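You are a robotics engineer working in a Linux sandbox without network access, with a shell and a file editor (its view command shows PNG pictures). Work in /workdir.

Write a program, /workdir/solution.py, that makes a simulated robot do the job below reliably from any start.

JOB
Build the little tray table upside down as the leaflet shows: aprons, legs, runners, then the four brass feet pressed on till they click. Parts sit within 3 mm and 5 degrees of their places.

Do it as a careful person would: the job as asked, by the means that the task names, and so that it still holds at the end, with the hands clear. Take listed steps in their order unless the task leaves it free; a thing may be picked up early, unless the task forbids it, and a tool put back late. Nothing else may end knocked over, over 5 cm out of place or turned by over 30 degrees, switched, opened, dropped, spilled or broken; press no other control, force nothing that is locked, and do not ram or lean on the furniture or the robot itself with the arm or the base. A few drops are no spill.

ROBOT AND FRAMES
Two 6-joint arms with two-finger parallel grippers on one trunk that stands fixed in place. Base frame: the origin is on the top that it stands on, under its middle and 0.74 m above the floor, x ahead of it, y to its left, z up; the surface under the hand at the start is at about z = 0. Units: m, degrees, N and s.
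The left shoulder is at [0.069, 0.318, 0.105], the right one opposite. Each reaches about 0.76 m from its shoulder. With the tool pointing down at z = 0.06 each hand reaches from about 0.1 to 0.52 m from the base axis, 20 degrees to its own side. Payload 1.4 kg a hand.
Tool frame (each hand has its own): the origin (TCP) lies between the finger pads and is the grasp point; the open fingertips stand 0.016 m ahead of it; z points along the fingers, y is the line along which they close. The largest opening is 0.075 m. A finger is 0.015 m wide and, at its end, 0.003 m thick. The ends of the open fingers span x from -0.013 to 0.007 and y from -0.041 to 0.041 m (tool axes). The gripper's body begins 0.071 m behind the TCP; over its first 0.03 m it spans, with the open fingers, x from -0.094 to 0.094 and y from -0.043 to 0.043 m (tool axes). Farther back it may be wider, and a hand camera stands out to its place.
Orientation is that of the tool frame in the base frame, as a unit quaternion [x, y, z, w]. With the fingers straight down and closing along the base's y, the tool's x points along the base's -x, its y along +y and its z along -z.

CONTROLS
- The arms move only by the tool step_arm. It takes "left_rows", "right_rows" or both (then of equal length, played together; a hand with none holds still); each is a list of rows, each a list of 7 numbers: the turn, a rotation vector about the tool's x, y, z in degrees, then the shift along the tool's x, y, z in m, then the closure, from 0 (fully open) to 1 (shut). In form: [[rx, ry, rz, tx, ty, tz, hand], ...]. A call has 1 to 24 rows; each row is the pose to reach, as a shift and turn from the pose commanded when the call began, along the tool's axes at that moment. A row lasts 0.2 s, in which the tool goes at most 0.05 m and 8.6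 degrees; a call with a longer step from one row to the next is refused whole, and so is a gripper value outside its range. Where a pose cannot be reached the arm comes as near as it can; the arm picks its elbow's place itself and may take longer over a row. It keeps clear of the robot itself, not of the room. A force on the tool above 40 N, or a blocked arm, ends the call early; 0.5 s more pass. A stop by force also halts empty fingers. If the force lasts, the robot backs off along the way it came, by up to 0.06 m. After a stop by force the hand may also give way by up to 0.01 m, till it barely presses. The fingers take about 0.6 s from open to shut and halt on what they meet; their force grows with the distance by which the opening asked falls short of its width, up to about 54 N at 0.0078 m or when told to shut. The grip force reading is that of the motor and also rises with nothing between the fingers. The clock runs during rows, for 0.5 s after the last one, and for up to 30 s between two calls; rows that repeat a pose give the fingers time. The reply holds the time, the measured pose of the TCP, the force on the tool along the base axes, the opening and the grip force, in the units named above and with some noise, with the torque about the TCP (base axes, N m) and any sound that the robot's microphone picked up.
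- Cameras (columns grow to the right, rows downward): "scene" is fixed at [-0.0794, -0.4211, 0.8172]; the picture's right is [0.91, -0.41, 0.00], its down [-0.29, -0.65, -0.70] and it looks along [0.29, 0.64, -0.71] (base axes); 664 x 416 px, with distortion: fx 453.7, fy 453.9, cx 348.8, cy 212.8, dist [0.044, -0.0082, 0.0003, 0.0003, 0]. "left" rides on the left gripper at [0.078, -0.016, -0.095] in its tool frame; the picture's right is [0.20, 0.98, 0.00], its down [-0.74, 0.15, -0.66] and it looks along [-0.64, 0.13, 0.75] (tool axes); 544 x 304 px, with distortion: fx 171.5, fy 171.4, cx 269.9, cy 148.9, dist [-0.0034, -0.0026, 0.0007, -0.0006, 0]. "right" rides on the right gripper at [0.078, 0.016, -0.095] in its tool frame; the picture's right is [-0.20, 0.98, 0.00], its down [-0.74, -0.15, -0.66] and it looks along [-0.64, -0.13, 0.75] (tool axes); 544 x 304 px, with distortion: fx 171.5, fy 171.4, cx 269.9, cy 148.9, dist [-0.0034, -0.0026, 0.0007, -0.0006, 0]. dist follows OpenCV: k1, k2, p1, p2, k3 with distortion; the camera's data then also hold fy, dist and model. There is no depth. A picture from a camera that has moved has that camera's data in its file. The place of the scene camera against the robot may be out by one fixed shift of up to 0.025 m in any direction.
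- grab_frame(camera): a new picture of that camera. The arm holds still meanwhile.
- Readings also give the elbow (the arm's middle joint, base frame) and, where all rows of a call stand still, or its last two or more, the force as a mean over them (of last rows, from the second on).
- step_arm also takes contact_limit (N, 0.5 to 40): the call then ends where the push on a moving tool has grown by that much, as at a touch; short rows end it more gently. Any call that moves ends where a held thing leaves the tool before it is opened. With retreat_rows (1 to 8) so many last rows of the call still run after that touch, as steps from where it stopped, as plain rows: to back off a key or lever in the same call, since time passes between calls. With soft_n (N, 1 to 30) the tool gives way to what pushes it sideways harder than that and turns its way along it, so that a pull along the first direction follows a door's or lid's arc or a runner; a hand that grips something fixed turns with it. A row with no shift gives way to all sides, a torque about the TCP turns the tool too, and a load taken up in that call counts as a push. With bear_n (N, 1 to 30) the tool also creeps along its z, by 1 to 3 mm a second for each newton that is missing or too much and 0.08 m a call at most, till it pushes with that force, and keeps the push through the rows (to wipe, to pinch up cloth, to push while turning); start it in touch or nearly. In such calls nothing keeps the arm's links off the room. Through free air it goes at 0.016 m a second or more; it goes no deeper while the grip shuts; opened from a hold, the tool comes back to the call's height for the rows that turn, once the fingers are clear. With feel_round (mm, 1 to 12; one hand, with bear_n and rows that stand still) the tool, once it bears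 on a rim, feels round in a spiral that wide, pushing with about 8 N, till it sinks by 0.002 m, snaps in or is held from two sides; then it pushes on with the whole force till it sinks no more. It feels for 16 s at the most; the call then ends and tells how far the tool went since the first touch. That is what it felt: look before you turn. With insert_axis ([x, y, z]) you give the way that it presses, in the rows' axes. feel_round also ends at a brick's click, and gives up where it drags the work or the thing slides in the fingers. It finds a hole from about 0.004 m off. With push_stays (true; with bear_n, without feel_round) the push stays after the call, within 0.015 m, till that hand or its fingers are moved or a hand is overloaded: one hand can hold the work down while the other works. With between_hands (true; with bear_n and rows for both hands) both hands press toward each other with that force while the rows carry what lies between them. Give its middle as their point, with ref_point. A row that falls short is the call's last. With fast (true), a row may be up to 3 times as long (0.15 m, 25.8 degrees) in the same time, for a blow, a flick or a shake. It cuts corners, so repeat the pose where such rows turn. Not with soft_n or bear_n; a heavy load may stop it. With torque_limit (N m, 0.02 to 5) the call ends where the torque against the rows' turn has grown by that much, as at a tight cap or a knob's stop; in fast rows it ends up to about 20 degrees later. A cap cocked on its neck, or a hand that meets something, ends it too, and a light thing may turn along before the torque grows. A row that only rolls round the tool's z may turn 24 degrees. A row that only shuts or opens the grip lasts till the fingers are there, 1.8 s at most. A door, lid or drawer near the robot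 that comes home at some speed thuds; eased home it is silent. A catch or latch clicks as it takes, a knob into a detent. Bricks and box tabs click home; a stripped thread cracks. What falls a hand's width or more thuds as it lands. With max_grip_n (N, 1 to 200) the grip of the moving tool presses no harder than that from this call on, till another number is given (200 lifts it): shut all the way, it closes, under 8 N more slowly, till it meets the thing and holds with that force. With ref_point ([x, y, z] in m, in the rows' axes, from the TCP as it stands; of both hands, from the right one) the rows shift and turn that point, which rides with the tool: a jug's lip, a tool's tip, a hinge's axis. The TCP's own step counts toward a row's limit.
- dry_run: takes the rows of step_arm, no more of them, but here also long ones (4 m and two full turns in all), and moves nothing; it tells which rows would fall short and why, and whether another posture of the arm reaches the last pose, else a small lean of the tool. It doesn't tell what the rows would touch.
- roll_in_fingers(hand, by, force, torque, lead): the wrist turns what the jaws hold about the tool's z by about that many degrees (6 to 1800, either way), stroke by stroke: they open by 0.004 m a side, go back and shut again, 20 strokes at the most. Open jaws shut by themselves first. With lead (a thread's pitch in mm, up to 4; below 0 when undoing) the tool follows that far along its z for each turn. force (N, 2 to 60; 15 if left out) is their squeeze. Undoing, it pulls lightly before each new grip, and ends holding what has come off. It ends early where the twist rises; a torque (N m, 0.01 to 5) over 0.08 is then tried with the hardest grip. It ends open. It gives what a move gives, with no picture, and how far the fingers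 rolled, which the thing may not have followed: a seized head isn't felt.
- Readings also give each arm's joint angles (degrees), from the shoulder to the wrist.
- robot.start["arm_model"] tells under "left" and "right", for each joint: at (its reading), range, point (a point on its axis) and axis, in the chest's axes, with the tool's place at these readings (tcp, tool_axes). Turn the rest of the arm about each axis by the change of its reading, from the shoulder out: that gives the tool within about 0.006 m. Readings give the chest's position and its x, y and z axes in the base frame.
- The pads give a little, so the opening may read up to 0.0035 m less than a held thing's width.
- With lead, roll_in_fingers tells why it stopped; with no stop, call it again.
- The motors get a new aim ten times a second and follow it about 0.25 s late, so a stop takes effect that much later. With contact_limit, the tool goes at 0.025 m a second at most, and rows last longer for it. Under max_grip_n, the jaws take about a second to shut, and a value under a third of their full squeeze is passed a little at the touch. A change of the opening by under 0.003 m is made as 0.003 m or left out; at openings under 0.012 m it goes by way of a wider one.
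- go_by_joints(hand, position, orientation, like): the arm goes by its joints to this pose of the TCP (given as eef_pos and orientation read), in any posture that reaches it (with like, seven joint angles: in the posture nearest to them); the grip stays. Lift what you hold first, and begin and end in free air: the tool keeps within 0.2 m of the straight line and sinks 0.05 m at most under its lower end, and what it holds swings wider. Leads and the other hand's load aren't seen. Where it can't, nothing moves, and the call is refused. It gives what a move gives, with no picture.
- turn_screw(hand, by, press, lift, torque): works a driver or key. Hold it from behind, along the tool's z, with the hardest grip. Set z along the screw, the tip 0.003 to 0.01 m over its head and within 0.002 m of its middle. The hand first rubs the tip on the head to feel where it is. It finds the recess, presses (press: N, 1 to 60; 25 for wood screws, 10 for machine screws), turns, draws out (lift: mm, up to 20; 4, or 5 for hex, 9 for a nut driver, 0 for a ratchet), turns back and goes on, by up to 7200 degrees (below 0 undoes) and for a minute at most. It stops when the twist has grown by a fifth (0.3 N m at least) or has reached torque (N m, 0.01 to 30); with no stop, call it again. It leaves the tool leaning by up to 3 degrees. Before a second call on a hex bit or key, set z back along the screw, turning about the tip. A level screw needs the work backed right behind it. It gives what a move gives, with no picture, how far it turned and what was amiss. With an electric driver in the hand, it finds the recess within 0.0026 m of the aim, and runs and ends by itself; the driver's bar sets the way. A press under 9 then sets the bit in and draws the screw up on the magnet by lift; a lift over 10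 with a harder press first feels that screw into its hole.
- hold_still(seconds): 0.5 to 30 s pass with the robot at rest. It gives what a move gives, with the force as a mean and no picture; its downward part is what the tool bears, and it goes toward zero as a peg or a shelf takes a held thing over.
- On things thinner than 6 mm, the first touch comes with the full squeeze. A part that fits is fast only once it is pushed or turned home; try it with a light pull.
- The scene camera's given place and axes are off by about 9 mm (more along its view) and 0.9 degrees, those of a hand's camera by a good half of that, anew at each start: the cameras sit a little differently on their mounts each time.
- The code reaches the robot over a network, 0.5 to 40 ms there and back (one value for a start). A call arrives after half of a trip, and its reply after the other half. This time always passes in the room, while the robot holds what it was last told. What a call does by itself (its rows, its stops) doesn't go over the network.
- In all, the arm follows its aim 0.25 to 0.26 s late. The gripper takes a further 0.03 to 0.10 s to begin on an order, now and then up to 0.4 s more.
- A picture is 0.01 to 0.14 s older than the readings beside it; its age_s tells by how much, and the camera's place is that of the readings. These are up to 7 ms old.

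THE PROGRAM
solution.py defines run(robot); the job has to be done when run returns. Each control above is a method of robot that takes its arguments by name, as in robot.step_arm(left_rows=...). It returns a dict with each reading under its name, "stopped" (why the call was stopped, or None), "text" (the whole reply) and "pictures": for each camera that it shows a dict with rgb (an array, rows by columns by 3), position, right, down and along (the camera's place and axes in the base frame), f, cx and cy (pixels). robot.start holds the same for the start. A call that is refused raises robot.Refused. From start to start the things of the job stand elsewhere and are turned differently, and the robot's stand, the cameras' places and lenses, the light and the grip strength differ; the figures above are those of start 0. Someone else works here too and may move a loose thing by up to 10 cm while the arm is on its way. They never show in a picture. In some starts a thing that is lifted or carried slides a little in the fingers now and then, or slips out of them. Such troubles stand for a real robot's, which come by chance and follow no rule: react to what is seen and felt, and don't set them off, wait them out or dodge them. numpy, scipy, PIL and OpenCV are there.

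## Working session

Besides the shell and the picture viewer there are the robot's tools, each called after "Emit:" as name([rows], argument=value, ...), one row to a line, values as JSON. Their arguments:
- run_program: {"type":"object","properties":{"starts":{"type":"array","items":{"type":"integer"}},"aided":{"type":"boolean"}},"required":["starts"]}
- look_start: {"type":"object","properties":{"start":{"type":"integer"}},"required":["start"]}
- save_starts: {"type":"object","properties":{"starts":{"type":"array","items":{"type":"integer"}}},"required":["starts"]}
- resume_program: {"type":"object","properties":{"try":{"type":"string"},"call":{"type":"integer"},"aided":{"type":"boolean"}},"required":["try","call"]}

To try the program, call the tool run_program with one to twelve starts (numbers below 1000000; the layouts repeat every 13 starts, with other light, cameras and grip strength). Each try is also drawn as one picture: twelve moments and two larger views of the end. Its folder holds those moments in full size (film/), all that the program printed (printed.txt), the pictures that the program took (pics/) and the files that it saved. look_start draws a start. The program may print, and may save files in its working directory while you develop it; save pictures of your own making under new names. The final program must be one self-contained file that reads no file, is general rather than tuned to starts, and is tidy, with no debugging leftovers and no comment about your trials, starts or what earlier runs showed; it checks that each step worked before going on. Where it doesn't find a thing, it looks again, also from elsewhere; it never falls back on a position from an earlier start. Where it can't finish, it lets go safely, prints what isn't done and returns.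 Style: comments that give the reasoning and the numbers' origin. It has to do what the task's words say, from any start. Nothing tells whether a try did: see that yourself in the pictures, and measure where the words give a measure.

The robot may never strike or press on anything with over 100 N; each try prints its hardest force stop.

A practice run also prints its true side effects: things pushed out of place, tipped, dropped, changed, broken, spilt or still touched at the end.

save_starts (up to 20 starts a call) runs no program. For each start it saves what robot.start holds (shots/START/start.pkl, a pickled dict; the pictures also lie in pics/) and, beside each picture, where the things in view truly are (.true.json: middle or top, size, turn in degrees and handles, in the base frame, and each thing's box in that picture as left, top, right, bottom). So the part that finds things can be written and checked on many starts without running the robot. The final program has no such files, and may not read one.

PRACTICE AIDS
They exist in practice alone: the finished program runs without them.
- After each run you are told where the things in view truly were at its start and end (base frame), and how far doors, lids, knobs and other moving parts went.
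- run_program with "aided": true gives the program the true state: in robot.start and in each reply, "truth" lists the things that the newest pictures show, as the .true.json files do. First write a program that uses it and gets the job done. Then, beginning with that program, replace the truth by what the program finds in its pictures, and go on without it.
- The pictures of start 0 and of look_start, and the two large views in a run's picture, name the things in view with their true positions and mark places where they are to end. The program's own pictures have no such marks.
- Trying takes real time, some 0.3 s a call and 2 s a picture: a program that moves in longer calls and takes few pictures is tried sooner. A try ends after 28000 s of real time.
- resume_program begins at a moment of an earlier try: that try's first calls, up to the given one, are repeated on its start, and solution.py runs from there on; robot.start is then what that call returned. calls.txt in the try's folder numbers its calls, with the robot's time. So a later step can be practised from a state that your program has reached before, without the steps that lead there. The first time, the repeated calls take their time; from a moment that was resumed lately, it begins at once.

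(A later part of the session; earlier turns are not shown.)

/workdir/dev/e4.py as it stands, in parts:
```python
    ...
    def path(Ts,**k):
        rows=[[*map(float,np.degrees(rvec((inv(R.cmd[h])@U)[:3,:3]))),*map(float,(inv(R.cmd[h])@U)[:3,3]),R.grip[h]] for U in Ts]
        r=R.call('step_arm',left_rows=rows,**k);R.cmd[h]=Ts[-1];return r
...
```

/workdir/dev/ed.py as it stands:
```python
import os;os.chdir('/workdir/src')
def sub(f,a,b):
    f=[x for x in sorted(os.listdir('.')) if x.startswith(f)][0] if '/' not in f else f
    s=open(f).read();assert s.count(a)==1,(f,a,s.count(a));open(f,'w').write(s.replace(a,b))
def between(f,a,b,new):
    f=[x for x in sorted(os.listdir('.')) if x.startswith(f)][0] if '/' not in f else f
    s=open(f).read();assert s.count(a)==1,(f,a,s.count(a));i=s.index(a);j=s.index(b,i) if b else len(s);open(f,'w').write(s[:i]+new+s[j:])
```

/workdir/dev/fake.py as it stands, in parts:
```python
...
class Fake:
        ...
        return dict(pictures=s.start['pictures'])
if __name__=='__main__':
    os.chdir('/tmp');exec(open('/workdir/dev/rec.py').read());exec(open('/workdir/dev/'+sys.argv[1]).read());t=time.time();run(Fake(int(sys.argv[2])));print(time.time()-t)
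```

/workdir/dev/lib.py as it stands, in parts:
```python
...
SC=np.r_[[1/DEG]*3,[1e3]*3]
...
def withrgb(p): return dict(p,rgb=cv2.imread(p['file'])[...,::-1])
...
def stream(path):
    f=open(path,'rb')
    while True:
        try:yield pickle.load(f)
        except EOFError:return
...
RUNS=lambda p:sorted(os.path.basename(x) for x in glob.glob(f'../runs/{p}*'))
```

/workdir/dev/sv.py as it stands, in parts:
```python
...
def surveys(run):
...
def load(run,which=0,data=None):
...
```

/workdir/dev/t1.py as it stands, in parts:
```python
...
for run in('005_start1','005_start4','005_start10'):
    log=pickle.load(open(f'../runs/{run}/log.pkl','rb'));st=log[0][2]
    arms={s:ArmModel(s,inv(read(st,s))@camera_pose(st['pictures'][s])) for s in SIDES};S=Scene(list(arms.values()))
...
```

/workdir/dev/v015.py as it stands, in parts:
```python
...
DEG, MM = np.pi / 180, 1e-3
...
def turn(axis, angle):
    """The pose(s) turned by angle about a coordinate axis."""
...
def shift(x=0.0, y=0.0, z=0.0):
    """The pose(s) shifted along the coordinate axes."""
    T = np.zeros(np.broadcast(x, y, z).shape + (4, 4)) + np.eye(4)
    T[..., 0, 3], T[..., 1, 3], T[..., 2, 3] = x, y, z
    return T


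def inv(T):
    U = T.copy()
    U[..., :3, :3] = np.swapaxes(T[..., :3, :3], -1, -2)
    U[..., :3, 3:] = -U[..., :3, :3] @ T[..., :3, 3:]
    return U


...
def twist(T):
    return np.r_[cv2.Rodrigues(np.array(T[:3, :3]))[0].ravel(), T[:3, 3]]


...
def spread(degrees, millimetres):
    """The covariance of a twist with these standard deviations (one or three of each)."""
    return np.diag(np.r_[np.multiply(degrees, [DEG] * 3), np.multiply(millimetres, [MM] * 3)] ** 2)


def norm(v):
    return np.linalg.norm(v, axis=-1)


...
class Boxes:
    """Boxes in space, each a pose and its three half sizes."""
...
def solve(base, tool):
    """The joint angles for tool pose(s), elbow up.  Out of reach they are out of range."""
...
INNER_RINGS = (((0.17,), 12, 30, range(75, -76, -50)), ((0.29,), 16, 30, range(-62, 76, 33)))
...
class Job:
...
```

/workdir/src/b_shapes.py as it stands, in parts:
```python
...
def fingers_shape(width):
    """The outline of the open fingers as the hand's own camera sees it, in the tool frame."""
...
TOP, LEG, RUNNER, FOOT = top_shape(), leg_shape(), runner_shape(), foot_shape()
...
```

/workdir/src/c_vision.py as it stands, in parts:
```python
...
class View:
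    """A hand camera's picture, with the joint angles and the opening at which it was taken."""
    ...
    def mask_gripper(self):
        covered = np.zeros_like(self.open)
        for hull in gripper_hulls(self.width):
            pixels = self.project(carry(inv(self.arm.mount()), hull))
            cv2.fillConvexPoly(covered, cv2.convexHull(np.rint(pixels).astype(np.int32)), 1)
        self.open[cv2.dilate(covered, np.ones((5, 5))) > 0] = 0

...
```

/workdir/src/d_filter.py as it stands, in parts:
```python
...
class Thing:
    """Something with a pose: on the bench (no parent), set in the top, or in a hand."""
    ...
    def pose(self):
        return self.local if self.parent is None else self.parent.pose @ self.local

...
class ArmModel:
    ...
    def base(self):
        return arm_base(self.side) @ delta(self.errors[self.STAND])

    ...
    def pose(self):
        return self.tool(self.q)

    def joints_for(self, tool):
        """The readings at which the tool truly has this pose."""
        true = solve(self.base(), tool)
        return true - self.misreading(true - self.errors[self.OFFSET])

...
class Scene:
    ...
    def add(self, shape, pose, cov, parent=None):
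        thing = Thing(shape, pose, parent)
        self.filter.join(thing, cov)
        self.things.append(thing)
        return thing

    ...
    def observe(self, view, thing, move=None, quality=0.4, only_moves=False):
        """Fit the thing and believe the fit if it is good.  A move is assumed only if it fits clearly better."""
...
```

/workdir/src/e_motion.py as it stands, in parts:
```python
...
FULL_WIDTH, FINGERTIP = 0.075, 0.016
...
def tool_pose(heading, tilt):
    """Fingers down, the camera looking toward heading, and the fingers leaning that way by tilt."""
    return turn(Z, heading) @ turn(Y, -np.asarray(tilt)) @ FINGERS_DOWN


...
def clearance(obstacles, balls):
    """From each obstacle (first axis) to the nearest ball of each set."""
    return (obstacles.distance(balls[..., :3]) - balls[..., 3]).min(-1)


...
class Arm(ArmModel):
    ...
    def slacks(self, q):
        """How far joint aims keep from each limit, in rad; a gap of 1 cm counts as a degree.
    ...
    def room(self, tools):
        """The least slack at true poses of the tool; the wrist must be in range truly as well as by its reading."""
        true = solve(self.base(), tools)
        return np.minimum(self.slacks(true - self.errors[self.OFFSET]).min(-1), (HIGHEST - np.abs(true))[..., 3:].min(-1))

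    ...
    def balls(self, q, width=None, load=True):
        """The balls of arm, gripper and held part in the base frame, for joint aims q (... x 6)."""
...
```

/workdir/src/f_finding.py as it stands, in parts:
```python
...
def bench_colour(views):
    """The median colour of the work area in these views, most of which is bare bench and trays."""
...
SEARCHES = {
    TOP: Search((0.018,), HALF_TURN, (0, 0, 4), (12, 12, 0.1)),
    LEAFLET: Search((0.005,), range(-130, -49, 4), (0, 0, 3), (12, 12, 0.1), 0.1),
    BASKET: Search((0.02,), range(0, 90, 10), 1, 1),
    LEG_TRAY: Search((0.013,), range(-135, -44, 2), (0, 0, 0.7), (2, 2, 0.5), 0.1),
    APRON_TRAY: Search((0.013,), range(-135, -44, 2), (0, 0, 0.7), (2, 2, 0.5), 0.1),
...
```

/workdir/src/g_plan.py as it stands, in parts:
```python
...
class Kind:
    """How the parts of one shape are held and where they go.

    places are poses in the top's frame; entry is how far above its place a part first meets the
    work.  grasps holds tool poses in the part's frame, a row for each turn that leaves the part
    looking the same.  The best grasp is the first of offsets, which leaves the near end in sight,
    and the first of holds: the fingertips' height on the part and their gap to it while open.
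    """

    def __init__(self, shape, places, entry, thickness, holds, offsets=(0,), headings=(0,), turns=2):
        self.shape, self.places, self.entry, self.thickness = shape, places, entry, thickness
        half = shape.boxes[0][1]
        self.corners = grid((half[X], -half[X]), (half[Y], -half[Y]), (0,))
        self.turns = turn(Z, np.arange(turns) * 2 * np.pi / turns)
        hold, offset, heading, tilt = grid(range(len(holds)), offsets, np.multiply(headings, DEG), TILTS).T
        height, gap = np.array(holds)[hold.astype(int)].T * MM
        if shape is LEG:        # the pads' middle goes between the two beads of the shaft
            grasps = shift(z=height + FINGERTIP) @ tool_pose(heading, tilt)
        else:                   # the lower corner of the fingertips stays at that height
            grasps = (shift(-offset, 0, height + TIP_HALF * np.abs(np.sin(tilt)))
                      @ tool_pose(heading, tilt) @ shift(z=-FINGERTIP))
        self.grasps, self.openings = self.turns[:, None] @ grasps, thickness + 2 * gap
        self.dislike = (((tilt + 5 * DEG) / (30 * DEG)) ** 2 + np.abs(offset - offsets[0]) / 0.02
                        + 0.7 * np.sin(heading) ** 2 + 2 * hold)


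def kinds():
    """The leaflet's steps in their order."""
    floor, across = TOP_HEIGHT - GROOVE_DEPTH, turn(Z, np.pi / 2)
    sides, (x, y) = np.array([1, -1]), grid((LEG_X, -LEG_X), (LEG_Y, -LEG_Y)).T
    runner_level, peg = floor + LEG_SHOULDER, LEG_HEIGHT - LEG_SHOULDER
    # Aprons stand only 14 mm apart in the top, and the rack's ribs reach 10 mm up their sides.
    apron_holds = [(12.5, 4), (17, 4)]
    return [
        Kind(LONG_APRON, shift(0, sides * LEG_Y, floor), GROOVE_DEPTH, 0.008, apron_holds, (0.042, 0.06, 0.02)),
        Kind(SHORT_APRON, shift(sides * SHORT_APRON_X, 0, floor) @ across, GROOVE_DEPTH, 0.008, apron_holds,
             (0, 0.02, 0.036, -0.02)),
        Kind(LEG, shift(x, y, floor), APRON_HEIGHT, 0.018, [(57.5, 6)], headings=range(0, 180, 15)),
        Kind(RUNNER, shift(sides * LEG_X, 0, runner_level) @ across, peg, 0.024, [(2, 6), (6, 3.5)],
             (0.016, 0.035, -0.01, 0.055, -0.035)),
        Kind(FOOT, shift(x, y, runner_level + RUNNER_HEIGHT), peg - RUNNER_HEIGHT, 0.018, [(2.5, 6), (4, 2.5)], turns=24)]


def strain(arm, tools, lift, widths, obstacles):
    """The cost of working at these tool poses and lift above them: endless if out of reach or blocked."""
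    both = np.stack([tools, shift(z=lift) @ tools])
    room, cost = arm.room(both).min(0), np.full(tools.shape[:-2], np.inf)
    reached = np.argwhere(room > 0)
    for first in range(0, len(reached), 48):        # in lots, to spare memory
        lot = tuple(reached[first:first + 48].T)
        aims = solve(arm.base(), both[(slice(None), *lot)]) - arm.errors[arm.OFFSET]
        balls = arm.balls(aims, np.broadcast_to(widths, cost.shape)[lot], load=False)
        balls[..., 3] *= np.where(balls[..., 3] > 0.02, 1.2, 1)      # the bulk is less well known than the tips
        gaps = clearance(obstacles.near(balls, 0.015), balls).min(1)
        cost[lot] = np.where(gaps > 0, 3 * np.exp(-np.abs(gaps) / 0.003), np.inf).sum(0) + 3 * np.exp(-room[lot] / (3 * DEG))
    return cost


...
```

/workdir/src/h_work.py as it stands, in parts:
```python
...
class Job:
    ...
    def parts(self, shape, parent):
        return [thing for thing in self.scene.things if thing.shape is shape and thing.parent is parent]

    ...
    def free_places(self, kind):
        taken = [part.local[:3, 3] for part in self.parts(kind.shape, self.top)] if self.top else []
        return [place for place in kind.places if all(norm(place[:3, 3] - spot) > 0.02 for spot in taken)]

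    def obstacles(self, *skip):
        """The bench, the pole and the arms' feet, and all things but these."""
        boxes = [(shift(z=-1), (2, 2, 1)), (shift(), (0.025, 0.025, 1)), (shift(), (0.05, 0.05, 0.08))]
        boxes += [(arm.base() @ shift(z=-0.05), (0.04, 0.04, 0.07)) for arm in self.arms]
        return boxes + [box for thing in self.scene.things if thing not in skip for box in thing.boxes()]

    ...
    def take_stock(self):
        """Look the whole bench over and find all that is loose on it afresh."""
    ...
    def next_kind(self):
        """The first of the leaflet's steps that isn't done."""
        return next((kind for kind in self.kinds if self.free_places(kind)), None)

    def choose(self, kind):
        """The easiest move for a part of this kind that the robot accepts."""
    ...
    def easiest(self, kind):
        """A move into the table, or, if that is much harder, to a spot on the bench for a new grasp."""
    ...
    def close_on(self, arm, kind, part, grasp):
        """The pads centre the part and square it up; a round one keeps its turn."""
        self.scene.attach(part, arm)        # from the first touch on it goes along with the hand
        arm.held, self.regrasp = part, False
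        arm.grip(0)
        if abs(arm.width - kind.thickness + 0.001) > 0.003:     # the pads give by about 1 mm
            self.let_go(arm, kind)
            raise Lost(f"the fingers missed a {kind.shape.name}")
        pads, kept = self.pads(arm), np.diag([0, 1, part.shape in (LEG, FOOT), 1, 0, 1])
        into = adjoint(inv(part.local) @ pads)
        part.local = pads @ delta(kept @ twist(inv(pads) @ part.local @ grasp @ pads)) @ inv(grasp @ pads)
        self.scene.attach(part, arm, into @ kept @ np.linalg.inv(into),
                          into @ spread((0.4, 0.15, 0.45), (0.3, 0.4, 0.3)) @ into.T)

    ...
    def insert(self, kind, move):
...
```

```bash
cd /workdir/dev && cat > /tmp/e3.py <<'E'
import sys;sys.path.insert(0,'/workdir/dev')
from ed import *
sub('g','''    and the first of holds: the fingertips' height on the part and their gap to it while open.''','''    and the first of holds: the fingertips' height on the part, their gap to it while open (both
    in mm), and what it costs to use that hold.''')
sub('g','''        height, gap = np.array(holds)[hold.astype(int)].T * MM''','''        height, gap, cost = (np.array(holds)[hold.astype(int)] * (MM, MM, 1)).T''')
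sub('g','''np.sin(heading) ** 2 + 2 * hold)''','''np.sin(heading) ** 2 + cost)''')
sub('g','[(12.5, 4), (17, 4)]','[(12.5, 4, 0), (17, 4, 5)]')
sub('g','[(57.5, 6)]','[(57.5, 6, 0)]')
sub('g','[(2, 6), (6, 3.5)]','[(2, 6, 0), (6, 3.5, 3)]')
sub('g','[(2.5, 6), (4, 2.5)]','[(2.5, 6, 0), (3.5, 2.5, 2.5)]')
sub('g','''        cost[lot] = np.where(gaps > 0, 3 * np.exp(-np.abs(gaps) / 0.003), np.inf).sum(0) + 3 * np.exp(-room[lot] / (3 * DEG))''','''        tight = np.where(gaps > 0, 3 * np.exp(-np.abs(gaps) / 0.003) + 4 * np.exp(-np.abs(gaps) / 0.001), np.inf)
        cost[lot] = tight.sum(0) + 3 * np.exp(-room[lot] / (3 * DEG))''')
E
python3 /tmp/e3.py; cat > pl.py <<'E'
# the whole plan on a recorded survey, with moves taken as done
from sv import *
import lib,resource
from fake import Fake
def job(run,which=0,data=None):
    log,wake,out=data or surveys(run);R=Fake(0);R.start=dict(log[0][2]);R.dry_run=lambda **k:dict(text='ok');R.go_by_joints=lambda **k:dict(R.start,stopped=None)
    J=Job(R);arms={a.side:a for a in J.arms}
    for i,s,p,w,t in wake:J.scene.observe(View(withrgb(p),arms[s],w),Thing(fingers_shape(FULL_WIDTH),np.eye(4),arms[s]))
    V=[];J.truth=[]
    for i,s,p,w,tr in out[which]:
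        v=View(withrgb(p),arms[s],w);v.mask_gripper();V.append(v)
        J.truth+=[t for t in tr if not any(o['name']==t['name'] and norm(np.subtract(o['centre'],t['centre']))<.004 for o in J.truth)]
    cut=[i for i in range(1,len(V)) if V[i].arm.side=='left' and V[i-1].arm.side=='right'][0]
    for s,a in arms.items():a.bench_colour=bench_colour([v for v in V[:cut] if v.arm is a])
    J.look_round=lambda rings:V[:cut] if rings is INNER_RINGS else V[cut:]
    return J
def cached(run):
    f=f'/tmp/job_{run}.pkl'
    if not os.path.exists(f) or '-f' in sys.argv:
        J=job(run);t=time.time();J.take_stock();print(run,'stock %.0f'%(time.time()-t),len(J.scene.things))
        pickle.dump(([a.errors for a in J.arms],[(t.shape.name,t.pose) for t in J.scene.things]),open(f,'wb'))
    E,T=pickle.load(open(f,'rb'));log0=next(stream(f'../runs/{run}/log.pkl'));R=Fake(0);R.start=dict(log0[2]);R.dry_run=lambda **k:dict(text='ok');R.go_by_joints=lambda **k:dict(R.start,stopped=None)
    J=Job(R);ALL={s.name:s for s in SEARCHES}
    for a,e in zip(J.arms,E):a.errors=e;a.width=.02
    for n,P in T:J.scene.add(ALL[n],P,spread(.2,1))
    J.top=J.parts(TOP,None)[0];return J
if __name__=='__main__':
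  for run in [r for a in sys.argv[1:] if a[0]!='-' for r in RUNS(a)]:
    J=cached(run);print(run)
    for n in range(40):
        kind=J.next_kind()
        if kind is None:break
        t=time.time()
        try:m=J.choose(kind)
        except Trouble as e:print('   !!!',e);break
        g=twist(inv(tool_pose(0,0))@m.grasp)*SC;tip=(m.grasp@shift(z=FINGERTIP))[:3,3]/MM
        print('   %-11s %s %s cost %.1f tip %s tilt %.0f open %.0f %s cpu %.1f'%(kind.shape.name,m.arm.side[0],(m.part.pose[:2,3]/MM).round(),m.cost,tip.round(),np.arcsin(m.grasp[2,0])/DEG,m.opening/MM,'' if m.final else 'VIA %s'%(m.goal[:3,3]/MM).round(),time.time()-t))
        if m.final:m.part.local=m.goal;m.part.parent=J.top
        else:m.part.local=m.goal
  print('rss',resource.getrusage(0).ru_maxrss/1024)
E
(python3 pl.py 015_start2 015_start30 015_start31 > /tmp/o1.txt 2>&1 & python3 pl.py 015_start32 015_start33 015_start34 015_start36 015_start37 015_start38 014_start22 > /tmp/o2.txt 2>&1; wait); cat /tmp/o1.txt | cut -c1-120; grep "^0\|rss\|VIA\|!!!\|Error\|cost [7-9]\|cost [1-9][0-9]\|open 23\|open 31" /tmp/o2.txt
```

```text
015_start26 stock 35 19
015_start26
   long apron  l [358. -62.] cost 1.5 tip [42. -0. 13.] tilt -5 open 16  cpu 0.1
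   long apron  l [403. -61.] cost 2.0 tip [42. -0. 14.] tilt -10 open 16  cpu 0.0
   short apron r [456. -66.] cost 1.6 tip [ 0.  0. 14.] tilt -10 open 16  cpu 0.1
   short apron l [313. -61.] cost 3.9 tip [ 0.  0. 13.] tilt -5 open 16  cpu 0.1
   leg         l [370. 445.] cost 0.1 tip [-3.  0. 58.] tilt 10 open 30  cpu 0.3
   leg         l [369. 515.] cost 0.2 tip [-1. -0. 58.] tilt 5 open 30  cpu 0.2
   leg         l [370. 584.] cost 0.6 tip [-1. -0. 58.] tilt 5 open 30  cpu 0.1
   leg         l [371. 656.] cost 1.3 tip [-4. -2. 58.] tilt 15 open 30  cpu 0.1
   runner      l [212. -96.] cost 1.2 tip [16. -0.  3.] tilt -5 open 36  cpu 0.1
   runner      l [203. 592.] cost 1.5 tip [-16.   0.   3.] tilt -10 open 36  cpu 0.0
   foot        l [319. 563.] cost 1.4 tip [0. 0. 3.] tilt -5 open 30  cpu 0.5
   foot        l [251. 633.] cost 1.4 tip [0. 0. 3.] tilt -5 open 30  cpu 0.4
   foot        l [314. 444.] cost 1.6 tip [0. 0. 3.] tilt -5 open 30  cpu 0.3
   foot        l [197. 422.] cost 7.5 tip [0. 0. 5.] tilt 25 open 30  cpu 0.1
015_start27 stock 32 19
015_start27
   long apron  r [ 409. -175.] cost 1.4 tip [-42.   0.  13.] tilt -5 open 16  cpu 0.1
   long apron  r [ 364. -172.] cost 1.6 tip [-42.   0.  14.] tilt -10 open 16  cpu 0.1
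   short apron r [ 273. -166.] cost 3.2 tip [ 0.  0. 13.] tilt 5 open 16  cpu 0.1
   short apron l [ 319. -169.] cost 5.1 tip [ 0. -0. 15.] tilt -25 open 16  cpu 0.1
   leg         l [373. 340.] cost 0.1 tip [-1.  0. 58.] tilt 5 open 30  cpu 0.3
   leg         l [373. 410.] cost 0.1 tip [-1.  0. 58.] tilt 5 open 30  cpu 0.2
   leg         l [373. 480.] cost 0.3 tip [-0.  0. 58.] tilt -0 open 30  cpu 0.1
   leg         l [374. 549.] cost 0.6 tip [-3.  0. 58.] tilt -10 open 30  cpu 0.1
   runner      l [ 193. -120.] cost 1.1 tip [16. -0.  3.] tilt -5 open 36  cpu 0.1
   runner      l [266. 491.] cost 1.5 tip [-16.   0.   3.] tilt -10 open 36  cpu 0.1
   foot        l [338. 447.] cost 1.6 tip [0. 0. 3.] tilt -5 open 30  cpu 0.5
   foot        l [451. 425.] cost 3.3 tip [0. 0. 3.] tilt -5 open 30  cpu 0.4
   foot        l [300. 608.] cost 3.4 tip [0. 0. 4.] tilt -10 open 30  cpu 0.2
   foot        l [162. 391.] cost 7.2 tip [0. 0. 5.] tilt -25 open 30  cpu 0.1
015_start28 stock 31 19
015_start28
   long apron  r [ 406. -461.] cost 1.5 tip [42. -0. 13.] tilt -5 open 16  cpu 0.1
   long apron  r [ 361. -462.] cost 1.9 tip [42. -0. 13.] tilt 5 open 16  cpu 0.0
   short apron r [ 477. -457.] cost 0.7 tip [ 0.  0. 12.] tilt -0 open 16  cpu 0.1
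   short apron r [ 272. -462.] cost 3.2 tip [ 0.  0. 13.] tilt 5 open 16  cpu 0.1
   leg         l [361. 256.] cost 0.8 tip [ 5.  1. 58.] tilt 20 open 30  cpu 0.3
   leg         r [364.  45.] cost 0.9 tip [-4.  0. 58.] tilt -15 open 30  cpu 0.2
   leg         r [363. 115.] cost 2.1 tip [-7.  2. 59.] tilt -25 open 30  cpu 0.1
   leg         l [362. 186.] cost 2.7 tip [ 0.  0. 58.] tilt -0 open 30 VIA [240. -40.   0.] cpu 1.0
   leg         r [240. -40.] cost 0.5 tip [ 0. -0. 58.] tilt -0 open 30  cpu 0.1
   runner      r [ 166. -472.] cost 0.6 tip [16. -0.  3.] tilt 10 open 36  cpu 0.1
   runner      l [158.  20.] cost 3.2 tip [16. -0.  5.] tilt -30 open 36  cpu 0.1
   foot        r [323.  97.] cost 1.6 tip [0. 0. 4.] tilt 10 open 30  cpu 0.5
   foot        l [308. 194.] cost 2.8 tip [0. 0. 5.] tilt -20 open 30  cpu 0.3
   foot        r [459.  72.] cost 4.0 tip [-0.  0.  5.] tilt -25 open 30  cpu 0.2
   foot        l [397. 251.] cost 8.4 tip [0. 0. 3.] tilt -5 open 30 VIA [180. -40.   0.] cpu 2.0
   foot        r [180. -40.] cost 4.1 tip [0. 0. 4.] tilt -10 open 30  cpu 0.2
015_start29 stock 32 19
015_start29
   long apron  l [346. -47.] cost 1.2 tip [42. -0. 13.] tilt -5 open 16  cpu 0.1
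   long apron  r [456. -10.] cost 3.2 tip [-42.   0.  15.] tilt -20 open 16  cpu 0.0
   short apron l [274. -66.] cost 3.1 tip [ 0.  0. 13.] tilt -5 open 16  cpu 0.1
   short apron l [320. -66.] cost 4.6 tip [ 0.  0. 14.] tilt -10 open 16  cpu 0.1
   leg         l [382. 439.] cost 0.1 tip [-3.  0. 58.] tilt 10 open 30  cpu 0.2
   leg         l [382. 509.] cost 0.3 tip [-3. -1. 58.] tilt 10 open 30  cpu 0.2
   leg         l [383. 579.] cost 0.9 tip [-3. -1. 58.] tilt 10 open 30  cpu 0.1
   leg         l [385. 652.] cost 1.6 tip [-5.  1. 58.] tilt -20 open 30  cpu 0.1
   runner      l [225. -66.] cost 0.8 tip [16. -0.  3.] tilt -10 open 36  cpu 0.1
   runner      l [185. 455.] cost 1.9 tip [16. -0.  3.] tilt -10 open 36  cpu 0.1
   foot        l [340. 562.] cost 1.7 tip [0. 0. 4.] tilt -10 open 30  cpu 0.4
   foot        l [313. 473.] cost 1.8 tip [0. 0. 4.] tilt -10 open 30  cpu 0.3
   foot        l [247. 707.] cost 2.8 tip [0. 0. 4.] tilt -10 open 30  cpu 0.2
   foot        l [433. 537.] cost 3.3 tip [0. 0. 4.] tilt -10 open 30  cpu 0.1
015_start30 stock 35 19
015_start30
   long apron  r [ 346. -467.] cost 1.6 tip [42. -0. 13.] tilt 5 open 16  cpu 0.1
   long apron  r [ 391. -467.] cost 2.0 tip [42. -0. 13.] tilt 5 open 16  cpu 0.0
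   short apron r [ 442. -376.] cost 1.1 tip [ 0.  0. 13.] tilt 5 open 16  cpu 0.2
   short apron r [ 256. -466.] cost 4.5 tip [ 0.  0. 13.] tilt 5 open 16  cpu 0.1
   leg         l [371. 250.] cost 0.6 tip [-4. -1. 58.] tilt 15 open 30  cpu 0.3
   leg         l [370. 180.] cost 0.6 tip [-4.  1. 58.] tilt 15 open 30  cpu 0.2
   leg         r [368.  40.] cost 1.3 tip [ 4.  0. 58.] tilt -15 open 30  cpu 0.2
   leg         r [369. 109.] cost 4.3 tip [ 4. -7. 60.] tilt -30 open 30  cpu 0.1
   runner      r [206.  78.] cost 2.2 tip [-16.   0.   2.] tilt -0 open 36  cpu 0.1
   runner      r [ 182. -494.] cost 4.6 tip [-35.   0.   3.] tilt 10 open 36  cpu 0.1
   foot        r [318.  85.] cost 1.8 tip [-0.  0.  4.] tilt 15 open 30  cpu 0.6
   foot        r [266. 112.] cost 2.1 tip [0. 0. 4.] tilt 10 open 30  cpu 0.4
   foot        l [299. 154.] cost 2.6 tip [0. 0. 5.] tilt -20 open 30  cpu 0.2
   foot        l [446. 294.] cost 10.1 tip [0. 0. 3.] tilt -5 open 30 VIA [180. -40.   0.] cpu 2.9
   foot        r [180. -40.] cost 4.0 tip [0. 0. 4.] tilt -10 open 30  cpu 0.2
015_start31 stock 39 19
015_start31
   long apron  r [ 401. -165.] cost 1.3 tip [-42.   0.  13.] tilt -5 open 16  cpu 0.1
   long apron  r [ 356. -165.] cost 1.7 tip [-42.   0.  14.] tilt -15 open 16  cpu 0.1
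   short apron r [ 265. -164.] cost 3.3 tip [ 0.  0. 13.] tilt 5 open 16  cpu 0.2
   short apron l [ 311. -165.] cost 5.2 tip [ 0.  0. 15.] tilt -20 open 16  cpu 0.1
   leg         l [372. 340.] cost 0.1 tip [-1.  0. 58.] tilt 5 open 30  cpu 0.3
   leg         l [372. 411.] cost 0.2 tip [ 0.  0. 58.] tilt -0 open 30  cpu 0.2
   leg         l [373. 480.] cost 0.3 tip [-0.  0. 58.] tilt -0 open 30  cpu 0.1
   leg         l [373. 551.] cost 0.6 tip [-3.  0. 58.] tilt -10 open 30  cpu 0.1
   runner      l [219. 424.] cost 4.4 tip [-16.   0.   3.] tilt -5 open 36  cpu 0.1
   !!! no runner can be brought to its place
rss 281.2890625
015_start32 stock 31 19
015_start32
   short apron r [ 258. -530.] cost 7.2 tip [ 0. -0. 15.] tilt 20 open 16  cpu 0.0
   leg         l [316. 199.] cost 3.6 tip [-1. -0. 58.] tilt 5 open 30 VIA [260.   0.   5.] cpu 1.1
   foot        r [108. 124.] cost 7.0 tip [0. 0. 4.] tilt -15 open 30  cpu 0.1
015_start33 stock 35 19
015_start33
015_start34 stock 34 19
015_start34
015_start36 stock 33 19
015_start36
015_start37 stock 38 19
015_start37
   foot        l [257. 380.] cost 8.9 tip [0. 0. 5.] tilt -25 open 30  cpu 2.7
015_start38 stock 40 19
015_start38
014_start22 stock 33 19
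014_start22
rss 275.3671875
```

```bash
cd /workdir/dev && cat > p2.py <<'E'
from pl import *
J=cached('015_start31');kind=J.kinds[3]
for p in J.parts(RUNNER,None):print(p.pose.round(3))
p=min(J.parts(RUNNER,None),key=lambda p:p.pose[1,3])
names=['bench','pole','pole2','base','base']+[t.shape.name for t in J.scene.things if t is not p for b in t.shape.boxes]
for arm in J.arms:
    tools=p.pose@kind.grasps;room=arm.room(tools);B=arm.balls(solve(arm.base(),tools)-arm.errors[arm.OFFSET],kind.openings,False);g=clearance(Boxes(J.obstacles(p)),B)
    print(arm.side,(room>0).sum(),room.max()/DEG)
    for i,j in np.argwhere(room>0)[::3]:print('  ',i,(kind.grasps[i,j]@shift(z=FINGERTIP))[:3,3].round(3),round(np.arcsin(kind.grasps[i,j][2,0])/DEG),round(room[i,j]/DEG),names[g[:,i,j].argmin()],round(g[:,i,j].min()*1e3,1))
E
python3 p2.py
```

```text
[[ 0.997 -0.047  0.063  0.219]
 [ 0.046  0.999  0.012  0.424]
 [-0.063 -0.009  0.998  0.01 ]
 [ 0.     0.     0.     1.   ]]
[[-0.983 -0.186 -0.002  0.167]
 [ 0.167 -0.89   0.424 -0.038]
 [-0.081  0.416  0.906  0.012]
 [ 0.     0.     0.     1.   ]]
left 122 10.654191036480604
   0 [-0.016  0.     0.005] 25 3 pole2 -4.1
   0 [-0.016  0.     0.003] 10 5 bench 6.4
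   0 [-0.035  0.     0.005] 25 5 bench 7.9
   0 [-0.035  0.     0.003] 10 4 bench 7.9
   0 [0.01  0.    0.004] 20 1 pole2 -19.9
   0 [0.01  0.    0.003] 5 3 bench 4.3
   0 [-0.055  0.     0.005] 25 7 bench 9.5
   0 [-0.055  0.     0.003] 10 1 bench 9.5
   0 [0.035 0.    0.003] -10 2 bench 3.4
   0 [-0.016  0.     0.008] 20 4 pole2 6.2
   0 [-0.016  0.     0.007] 5 5 bench 11.1
   0 [-0.035  0.     0.008] 20 6 bench 12.6
   0 [-0.035  0.     0.007] 5 1 apron tray 12.4
   0 [0.01  0.    0.008] 15 1 pole2 -9.0
   0 [0.01  0.    0.006] 0 3 bench 9.0
   0 [-0.055  0.     0.008] 20 5 apron tray 10.4
   0 [0.035 0.    0.006] 0 1 pole2 -2.9
   0 [0.035 0.    0.008] -15 0 bench 8.1
   1 [ 0.016 -0.     0.004] 15 4 bench 4.8
   1 [ 0.016 -0.     0.002] 0 1 bench 3.9
   1 [ 0.035 -0.     0.004] 15 2 bench 3.2
   1 [-0.01   0.     0.004] 20 7 bench 6.9
   1 [-0.01   0.     0.003] 5 4 bench 6.9
   1 [-0.01   0.     0.003] -10 2 pole2 3.3
   1 [ 0.055 -0.     0.005] 25 2 bench 1.6
   1 [-0.035  0.     0.005] 25 11 bench 8.8
   1 [-0.035  0.     0.003] 10 8 bench 8.9
   1 [-0.035  0.     0.003] -5 5 bench 8.2
   1 [-0.035  0.     0.004] -20 3 pole2 -3.1
   1 [ 0.016 -0.     0.009] 25 6 bench 9.4
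   1 [ 0.016 -0.     0.007] 10 3 bench 9.5
   1 [ 0.035 -0.     0.009] 25 4 bench 7.8
   1 [ 0.035 -0.     0.007] 10 1 bench 7.9
   1 [-0.01   0.     0.008] 15 6 bench 11.5
   1 [-0.01   0.     0.006] 0 3 bench 10.7
   1 [-0.01   0.     0.008] -15 1 pole2 -6.4
   1 [ 0.055 -0.     0.008] 20 1 bench 6.3
   1 [-0.035  0.     0.008] 20 10 apron tray 11.6
   1 [-0.035  0.     0.007] 5 7 apron tray 11.6
   1 [-0.035  0.     0.007] -10 4 bench 12.9
   1 [-0.035  0.     0.009] -25 2 pole2 -13.1
right 171 8.795118659643183
   0 [-0.016  0.     0.005] 25 3 pole2 -4.1
   0 [-0.016  0.     0.003] 10 5 bench 6.4
   0 [-0.016  0.     0.003] -5 5 bench 7.3
   0 [-0.016  0.     0.004] -20 1 bench 7.7
   0 [-0.035  0.     0.004] 15 6 bench 7.9
   0 [-0.035  0.     0.002] 0 6 bench 7.9
   0 [-0.035  0.     0.004] -15 1 bench 9.1
   0 [0.01  0.    0.004] 15 2 pole2 -10.2
   0 [0.01  0.    0.002] 0 3 bench 4.3
   0 [0.01  0.    0.004] -15 4 bench 5.5
   0 [-0.055  0.     0.005] 25 7 bench 9.5
   0 [-0.055  0.     0.003] 10 9 bench 9.5
   0 [-0.055  0.     0.003] -5 4 apron tray 8.8
   0 [0.035 0.    0.003] 5 0 pole2 -14.3
   0 [0.035 0.    0.003] -10 2 bench 3.4
   0 [0.035 0.    0.005] -25 3 bench 3.6
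   0 [-0.016  0.     0.008] 20 4 pole2 6.2
   0 [-0.016  0.     0.007] 5 5 bench 11.1
   0 [-0.016  0.     0.007] -10 3 bench 12.1
   0 [-0.035  0.     0.008] 20 6 bench 12.6
   0 [-0.035  0.     0.007] 5 7 apron tray 12.4
   0 [-0.035  0.     0.007] -10 2 apron tray 11.9
   0 [0.01  0.    0.008] 20 1 pole2 -17.5
   0 [0.01  0.    0.007] 5 3 bench 9.0
   0 [0.01  0.    0.007] -10 4 bench 10.0
   0 [0.01  0.    0.009] -25 0 bench 10.3
   0 [-0.055  0.     0.008] 15 8 apron tray 10.4
   0 [-0.055  0.     0.006] 0 5 apron tray 9.1
   0 [0.035 0.    0.007] 5 0 pole2 -13.3
   0 [0.035 0.    0.007] -10 2 bench 8.0
   0 [0.035 0.    0.009] -25 2 bench 8.3
   1 [ 0.016 -0.     0.004] 20 4 bench 4.8
   1 [ 0.016 -0.     0.003] 5 3 bench 4.8
   1 [ 0.016 -0.     0.003] -10 0 pole -13.1
   1 [ 0.035 -0.     0.004] 15 3 bench 3.2
   1 [ 0.035 -0.     0.002] 0 0 pole -8.2
   1 [-0.01   0.     0.004] 15 3 bench 6.9
   1 [-0.01   0.     0.002] 0 4 bench 6.0
   1 [-0.01   0.     0.004] -15 2 pole2 -9.5
   1 [ 0.055 -0.     0.005] 25 3 bench 1.6
   1 [ 0.055 -0.     0.003] 10 1 pole -2.1
   1 [-0.035  0.     0.003] 10 2 bench 8.9
   1 [-0.035  0.     0.003] -5 6 bench 8.2
   1 [-0.035  0.     0.004] -20 3 pole2 -3.1
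   1 [ 0.016 -0.     0.009] 25 2 bench 9.4
   1 [ 0.016 -0.     0.007] 10 4 bench 9.5
   1 [ 0.016 -0.     0.007] -5 1 pole -2.1
   1 [ 0.035 -0.     0.008] 20 4 bench 7.9
   1 [ 0.035 -0.     0.007] 5 1 pole 3.6
   1 [-0.01   0.     0.008] 15 2 bench 11.5
   1 [-0.01   0.     0.006] 0 4 bench 10.7
   1 [-0.01   0.     0.008] -15 2 pole2 -6.4
   1 [ 0.055 -0.     0.009] 25 4 bench 6.2
   1 [ 0.055 -0.     0.007] 10 1 pole -1.3
   1 [-0.035  0.     0.007] 10 2 apron tray 11.6
   1 [-0.035  0.     0.007] -5 5 apron tray 12.3
   1 [-0.035  0.     0.008] -20 3 pole2 -1.2
```

```bash
cd /workdir/dev && cat > p2.py <<'E'
from pl import *
J=cached('015_start31');kind=J.kinds[3]
p=min(J.parts(RUNNER,None),key=lambda p:p.pose[1,3])
names=['bench','pole','pole2','base','base']+[t.shape.name for t in J.scene.things if t is not p for b in t.shape.boxes]
for arm in J.arms:
    tools=p.pose@kind.grasps
    c=strain(arm,tools,.022,kind.openings,Boxes(J.obstacles(p)));print(arm.side,np.isfinite(c).sum(),c.min(),(arm.room(shift(z=.022)@tools)>0).sum(),arm.room(shift(z=.022)@tools).max()/DEG)
    i,j=np.unravel_index(arm.room(tools).argmax(),c.shape)
    for z in (0,.022):print(arm.joints_for(shift(z=z)@tools[i,j])/DEG,arm.slacks(arm.joints_for(shift(z=z)@tools[i,j]))/DEG)
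for n in range(9):
    kind=J.next_kind();m=J.choose(kind);m.part.local=m.goal;m.part.parent=J.top
print(J.free_places(kind))
for arm in J.arms:
  c=strain(arm,J.top.pose@J.free_places(kind)[0]@kind.grasps,.024,kind.openings,Boxes(J.obstacles()));print(np.isfinite(c).sum(),c.min())
print(J.easiest(kind).cost)
E
python3 p2.py
```

```text
left 97 0.1902216675881682 124 10.681649886586674
[-50.0267  29.8405  94.8999  53.2021 -32.087   37.1284] [ 64.9733  84.8405  57.8999 139.2021  37.913  153.1284 165.0267  55.1595  70.1001  32.7979 102.087   78.8716  24.4179  21.1378  21.8091  18.5853  10.6244  34.9538]
[-49.991   28.2745  92.0314  57.6573 -32.0857  37.0864] [ 65.009   83.2745  55.0314 143.6573  37.9143 153.0864 164.991   56.7255  72.9686  28.3427 102.0857  78.9136  24.8063  21.1635  22.6228  18.8251  10.6409  34.9482]
right 77 0.43583893562070036 118 7.388362889600696
[ 75.9201  28.334   97.7244  75.3501 -15.0504  90.6902] [190.9201  83.334   60.7244 161.3501  54.9496 206.6902  39.0799  56.666   67.2756  10.6499  85.0504  25.3098  22.3469  20.5023  18.8798  17.1145   8.8848  31.1665]
[ 75.8577  26.607   94.9945  79.7877 -15.0763  90.7492] [190.8577  81.607   57.9945 165.7877  54.9237 206.7492  39.1423  58.393   70.0055   6.2123  85.0763  25.2508  22.394   20.4791  19.1042  17.2856   8.9173  31.1359]
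[array([[ 0.   , -1.   ,  0.   , -0.082],
       [ 1.   ,  0.   ,  0.   ,  0.   ],
       [ 0.   ,  0.   ,  1.   ,  0.107],
       [ 0.   ,  0.   ,  0.   ,  1.   ]])]
78 0.02348734105424507
69 0.02504247584769058
inf
```

```bash
cd /workdir/dev && cat > /tmp/e3.py <<'E'
import sys;sys.path.insert(0,'/workdir/dev')
from ed import *
sub('g','''    and the first of holds: the fingertips' height on the part, their gap to it while open (both
    in mm), and what it costs to use that hold.''','''    and the first of holds: the fingertips' height on the part and their gap to it while open (mm),
    their lean to the side (degrees), and what it costs to use that hold.''')
sub('g','''        height, gap, cost = (np.array(holds)[hold.astype(int)] * (MM, MM, 1)).T''','''        height, gap, lean, cost = (np.array(holds)[hold.astype(int)] * (MM, MM, DEG, 1)).T''')
sub('g','''                      @ tool_pose(heading, tilt) @ shift(z=-FINGERTIP))''','''                      @ turn(X, lean) @ tool_pose(heading, tilt) @ shift(z=-FINGERTIP))''')
sub('g','[(12.5, 4, 0), (17, 4, 5)]','[(12.5, 4, 0, 0), (17, 4, 0, 5)]')
sub('g','[(57.5, 6, 0)]','[(57.5, 6, 0, 0)]')
sub('g','''peg, 0.024, [(2, 6, 0), (6, 3.5, 3)],
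             (0.016, 0.035, -0.01, 0.055, -0.035)),''','''peg, 0.024,
             [(2, 6, 0, 0), (6, 3.5, 0, 3), (5.5, 6, 16, 9), (5.5, 6, -16, 9)], (0.016, 0.035, -0.01, 0.055, -0.035)),''')
sub('g','[(2.5, 6, 0), (3.5, 2.5, 2.5)]','[(2.5, 6, 0, 0), (3.5, 2.5, 0, 2.5)]')
sub('h','''        arm.held, self.regrasp = part, False
''','''        arm.held, self.regrasp = part, abs(grasp[Z, Y]) > 0.1       # a hold by the corners is only for moving it
''')
E
python3 /tmp/e3.py; python3 pl.py 015_start31 | tail -8
```

```text
   leg         l [373. 551.] cost 0.6 tip [-3.  0. 58.] tilt -10 open 30  cpu 0.1
   runner      l [219. 424.] cost 4.4 tip [-16.   0.   3.] tilt -5 open 36  cpu 0.2
   runner      l [167. -38.] cost 18.9 tip [-16.   0.   6.] tilt 5 open 36  cpu 1.2
   foot        l [277. 364.] cost 1.5 tip [0. 0. 4.] tilt 10 open 30  cpu 0.5
   foot        l [465. 375.] cost 3.2 tip [0. 0. 4.] tilt -10 open 30  cpu 0.4
   foot        l [471. 447.] cost 3.3 tip [0. 0. 4.] tilt -10 open 30  cpu 0.2
   foot        l [449. 532.] cost 5.0 tip [0. 0. 4.] tilt -10 open 30  cpu 0.1
rss 113.87109375
```

```bash
cd /workdir && ls && wc -l src/* && cat dev/build.sh && cat dev/x4.py && cat dev/rec.py
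```

```text
dev
pics
runs
shots
solution.py
src
start0
  187 src/a_geometry.py
  230 src/b_shapes.py
  191 src/c_vision.py
  234 src/d_filter.py
  273 src/e_motion.py
  206 src/f_finding.py
   73 src/g_plan.py
  560 src/h_work.py
 1954 total
#!/bin/bash
cd /workdir; (echo "import os; os.environ['OMP_NUM_THREADS']=os.environ['OPENBLAS_NUM_THREADS']='1'"; cat src/*.py dev/rec.py "$@") > solution.py
_take=Job.take_stock
def take_stock(self):
    REC.verbose=False;t=time.process_time()
    try:_take(self)
    finally:
        REC.verbose=True;note('stock cpu %.0f'%(time.process_time()-t),[(t.shape.name[:2],type(t.parent).__name__[0]) for t in self.scene.things])
Job.take_stock=take_stock
_run=run
def run(robot):
    robot=record(robot);t=time.process_time()
    try:_run(robot)
    except Exception:
        traceback.print_exc(file=LOG);traceback.print_exc()
    robot.grab_frame(camera='scene');print('clock',robot.clock,'cpu %.0f'%(time.process_time()-t))
# ---- development harness
import pickle, time, os, traceback
np.set_printoptions(precision=4,suppress=True,linewidth=200)
SC=np.r_[[1/DEG]*3,[1e3]*3]
class Recorder:
    def __init__(s,robot):
        s.r=robot;s.start=robot.start;s.Refused=robot.Refused;s.f=open('log.pkl','wb');s.n=0;s.truth={};s.clock=0;s.put('start',{},robot.start)
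    def put(s,name,k,r):
        r=dict(r);r['pictures']={c:{a:b for a,b in p.items() if a!='rgb'} for c,p in (r.get('pictures') or {}).items()}
        pickle.dump((name,k,r),s.f);s.f.flush();s.clock=r.get('clock',s.clock)
        if r.get('truth'): s.truth=r['truth']
        if r.get('heard') or r.get('stopped'):say('%4d %6.1f  !!'%(s.n,s.clock),name,r.get('heard'),r.get('stopped'))
    def __getattr__(s,name):
        def call(**k):
            r=getattr(s.r,name)(**k);s.n+=1;s.put(name,k,r);return r
        return call
REC=None
LOG=open('log.txt','w') if __name__!='lib' else None
def say(*a,**k):print(*a,file=LOG,flush=True)
def note(*a):
    a=[round(float(x),2) if isinstance(x,(float,np.floating)) else x for x in a]
    say('%4d %6.1f'%(REC.n,REC.clock) if REC else '',*[np.round(x,2) if isinstance(x,(np.ndarray,float)) and np.abs(x).max()>.7 else x for x in a],flush=True)
_observe=Scene.observe
def observe(self,view,thing,*m,**k):
    f=_observe(self,view,thing,*m,**k)
    if REC and REC.verbose and f.points:
        say('        fit',thing.shape.name,'held' if isinstance(thing.parent,Arm) else '',f.points,'q%.2f s%.1f'%(f.quality,f.surprise),'MOVED' if np.any(f.extra) else '','' if f.good else 'BAD',(f.change*SC).round(1))
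    if REC and REC.verbose and f.points: pickle.dump((view.number,thing.shape.name,f.outline.pixel.astype('f4'),f.support.astype('f2'),f.pose,f.good),REC.fits);REC.fits.flush()
    return f
Scene.observe=observe
_fit=Scene.fit
def fit(self,view,thing,extra=0.0):
    f=_fit(self,view,thing,extra)
    if REC and REC.verbose:pickle.dump(dict(view=view.number,name=thing.shape.name,parent=type(thing.parent).__name__,expected=self.expect(view,thing)[0],cov=f.cov,loose=bool(np.any(extra)),hiders=[(np.float32(a),b) for a,b in self.hiders(view,thing).boxes],mount=view.arm.mount(),width=view.width,quality=f.quality,pose=f.pose,camera=view.arm.camera(view.q)[0]),REC.inputs);REC.inputs.flush()
    return f
Scene.fit=fit
_view=Job.view
def view(self,arm):
    v=_view(self,arm);v.number=REC.pics=REC.pics+1
    if REC.verbose:say('      pic',v.number,arm.side,'w%.1f'%(arm.width*1e3))
    return v
Job.view=view
def record(robot):
    global REC
    REC=Recorder(robot);REC.verbose=False;REC.pics=0;REC.inputs=open('inputs.pkl','wb');REC.fits=open('fits.pkl','wb');return REC
```

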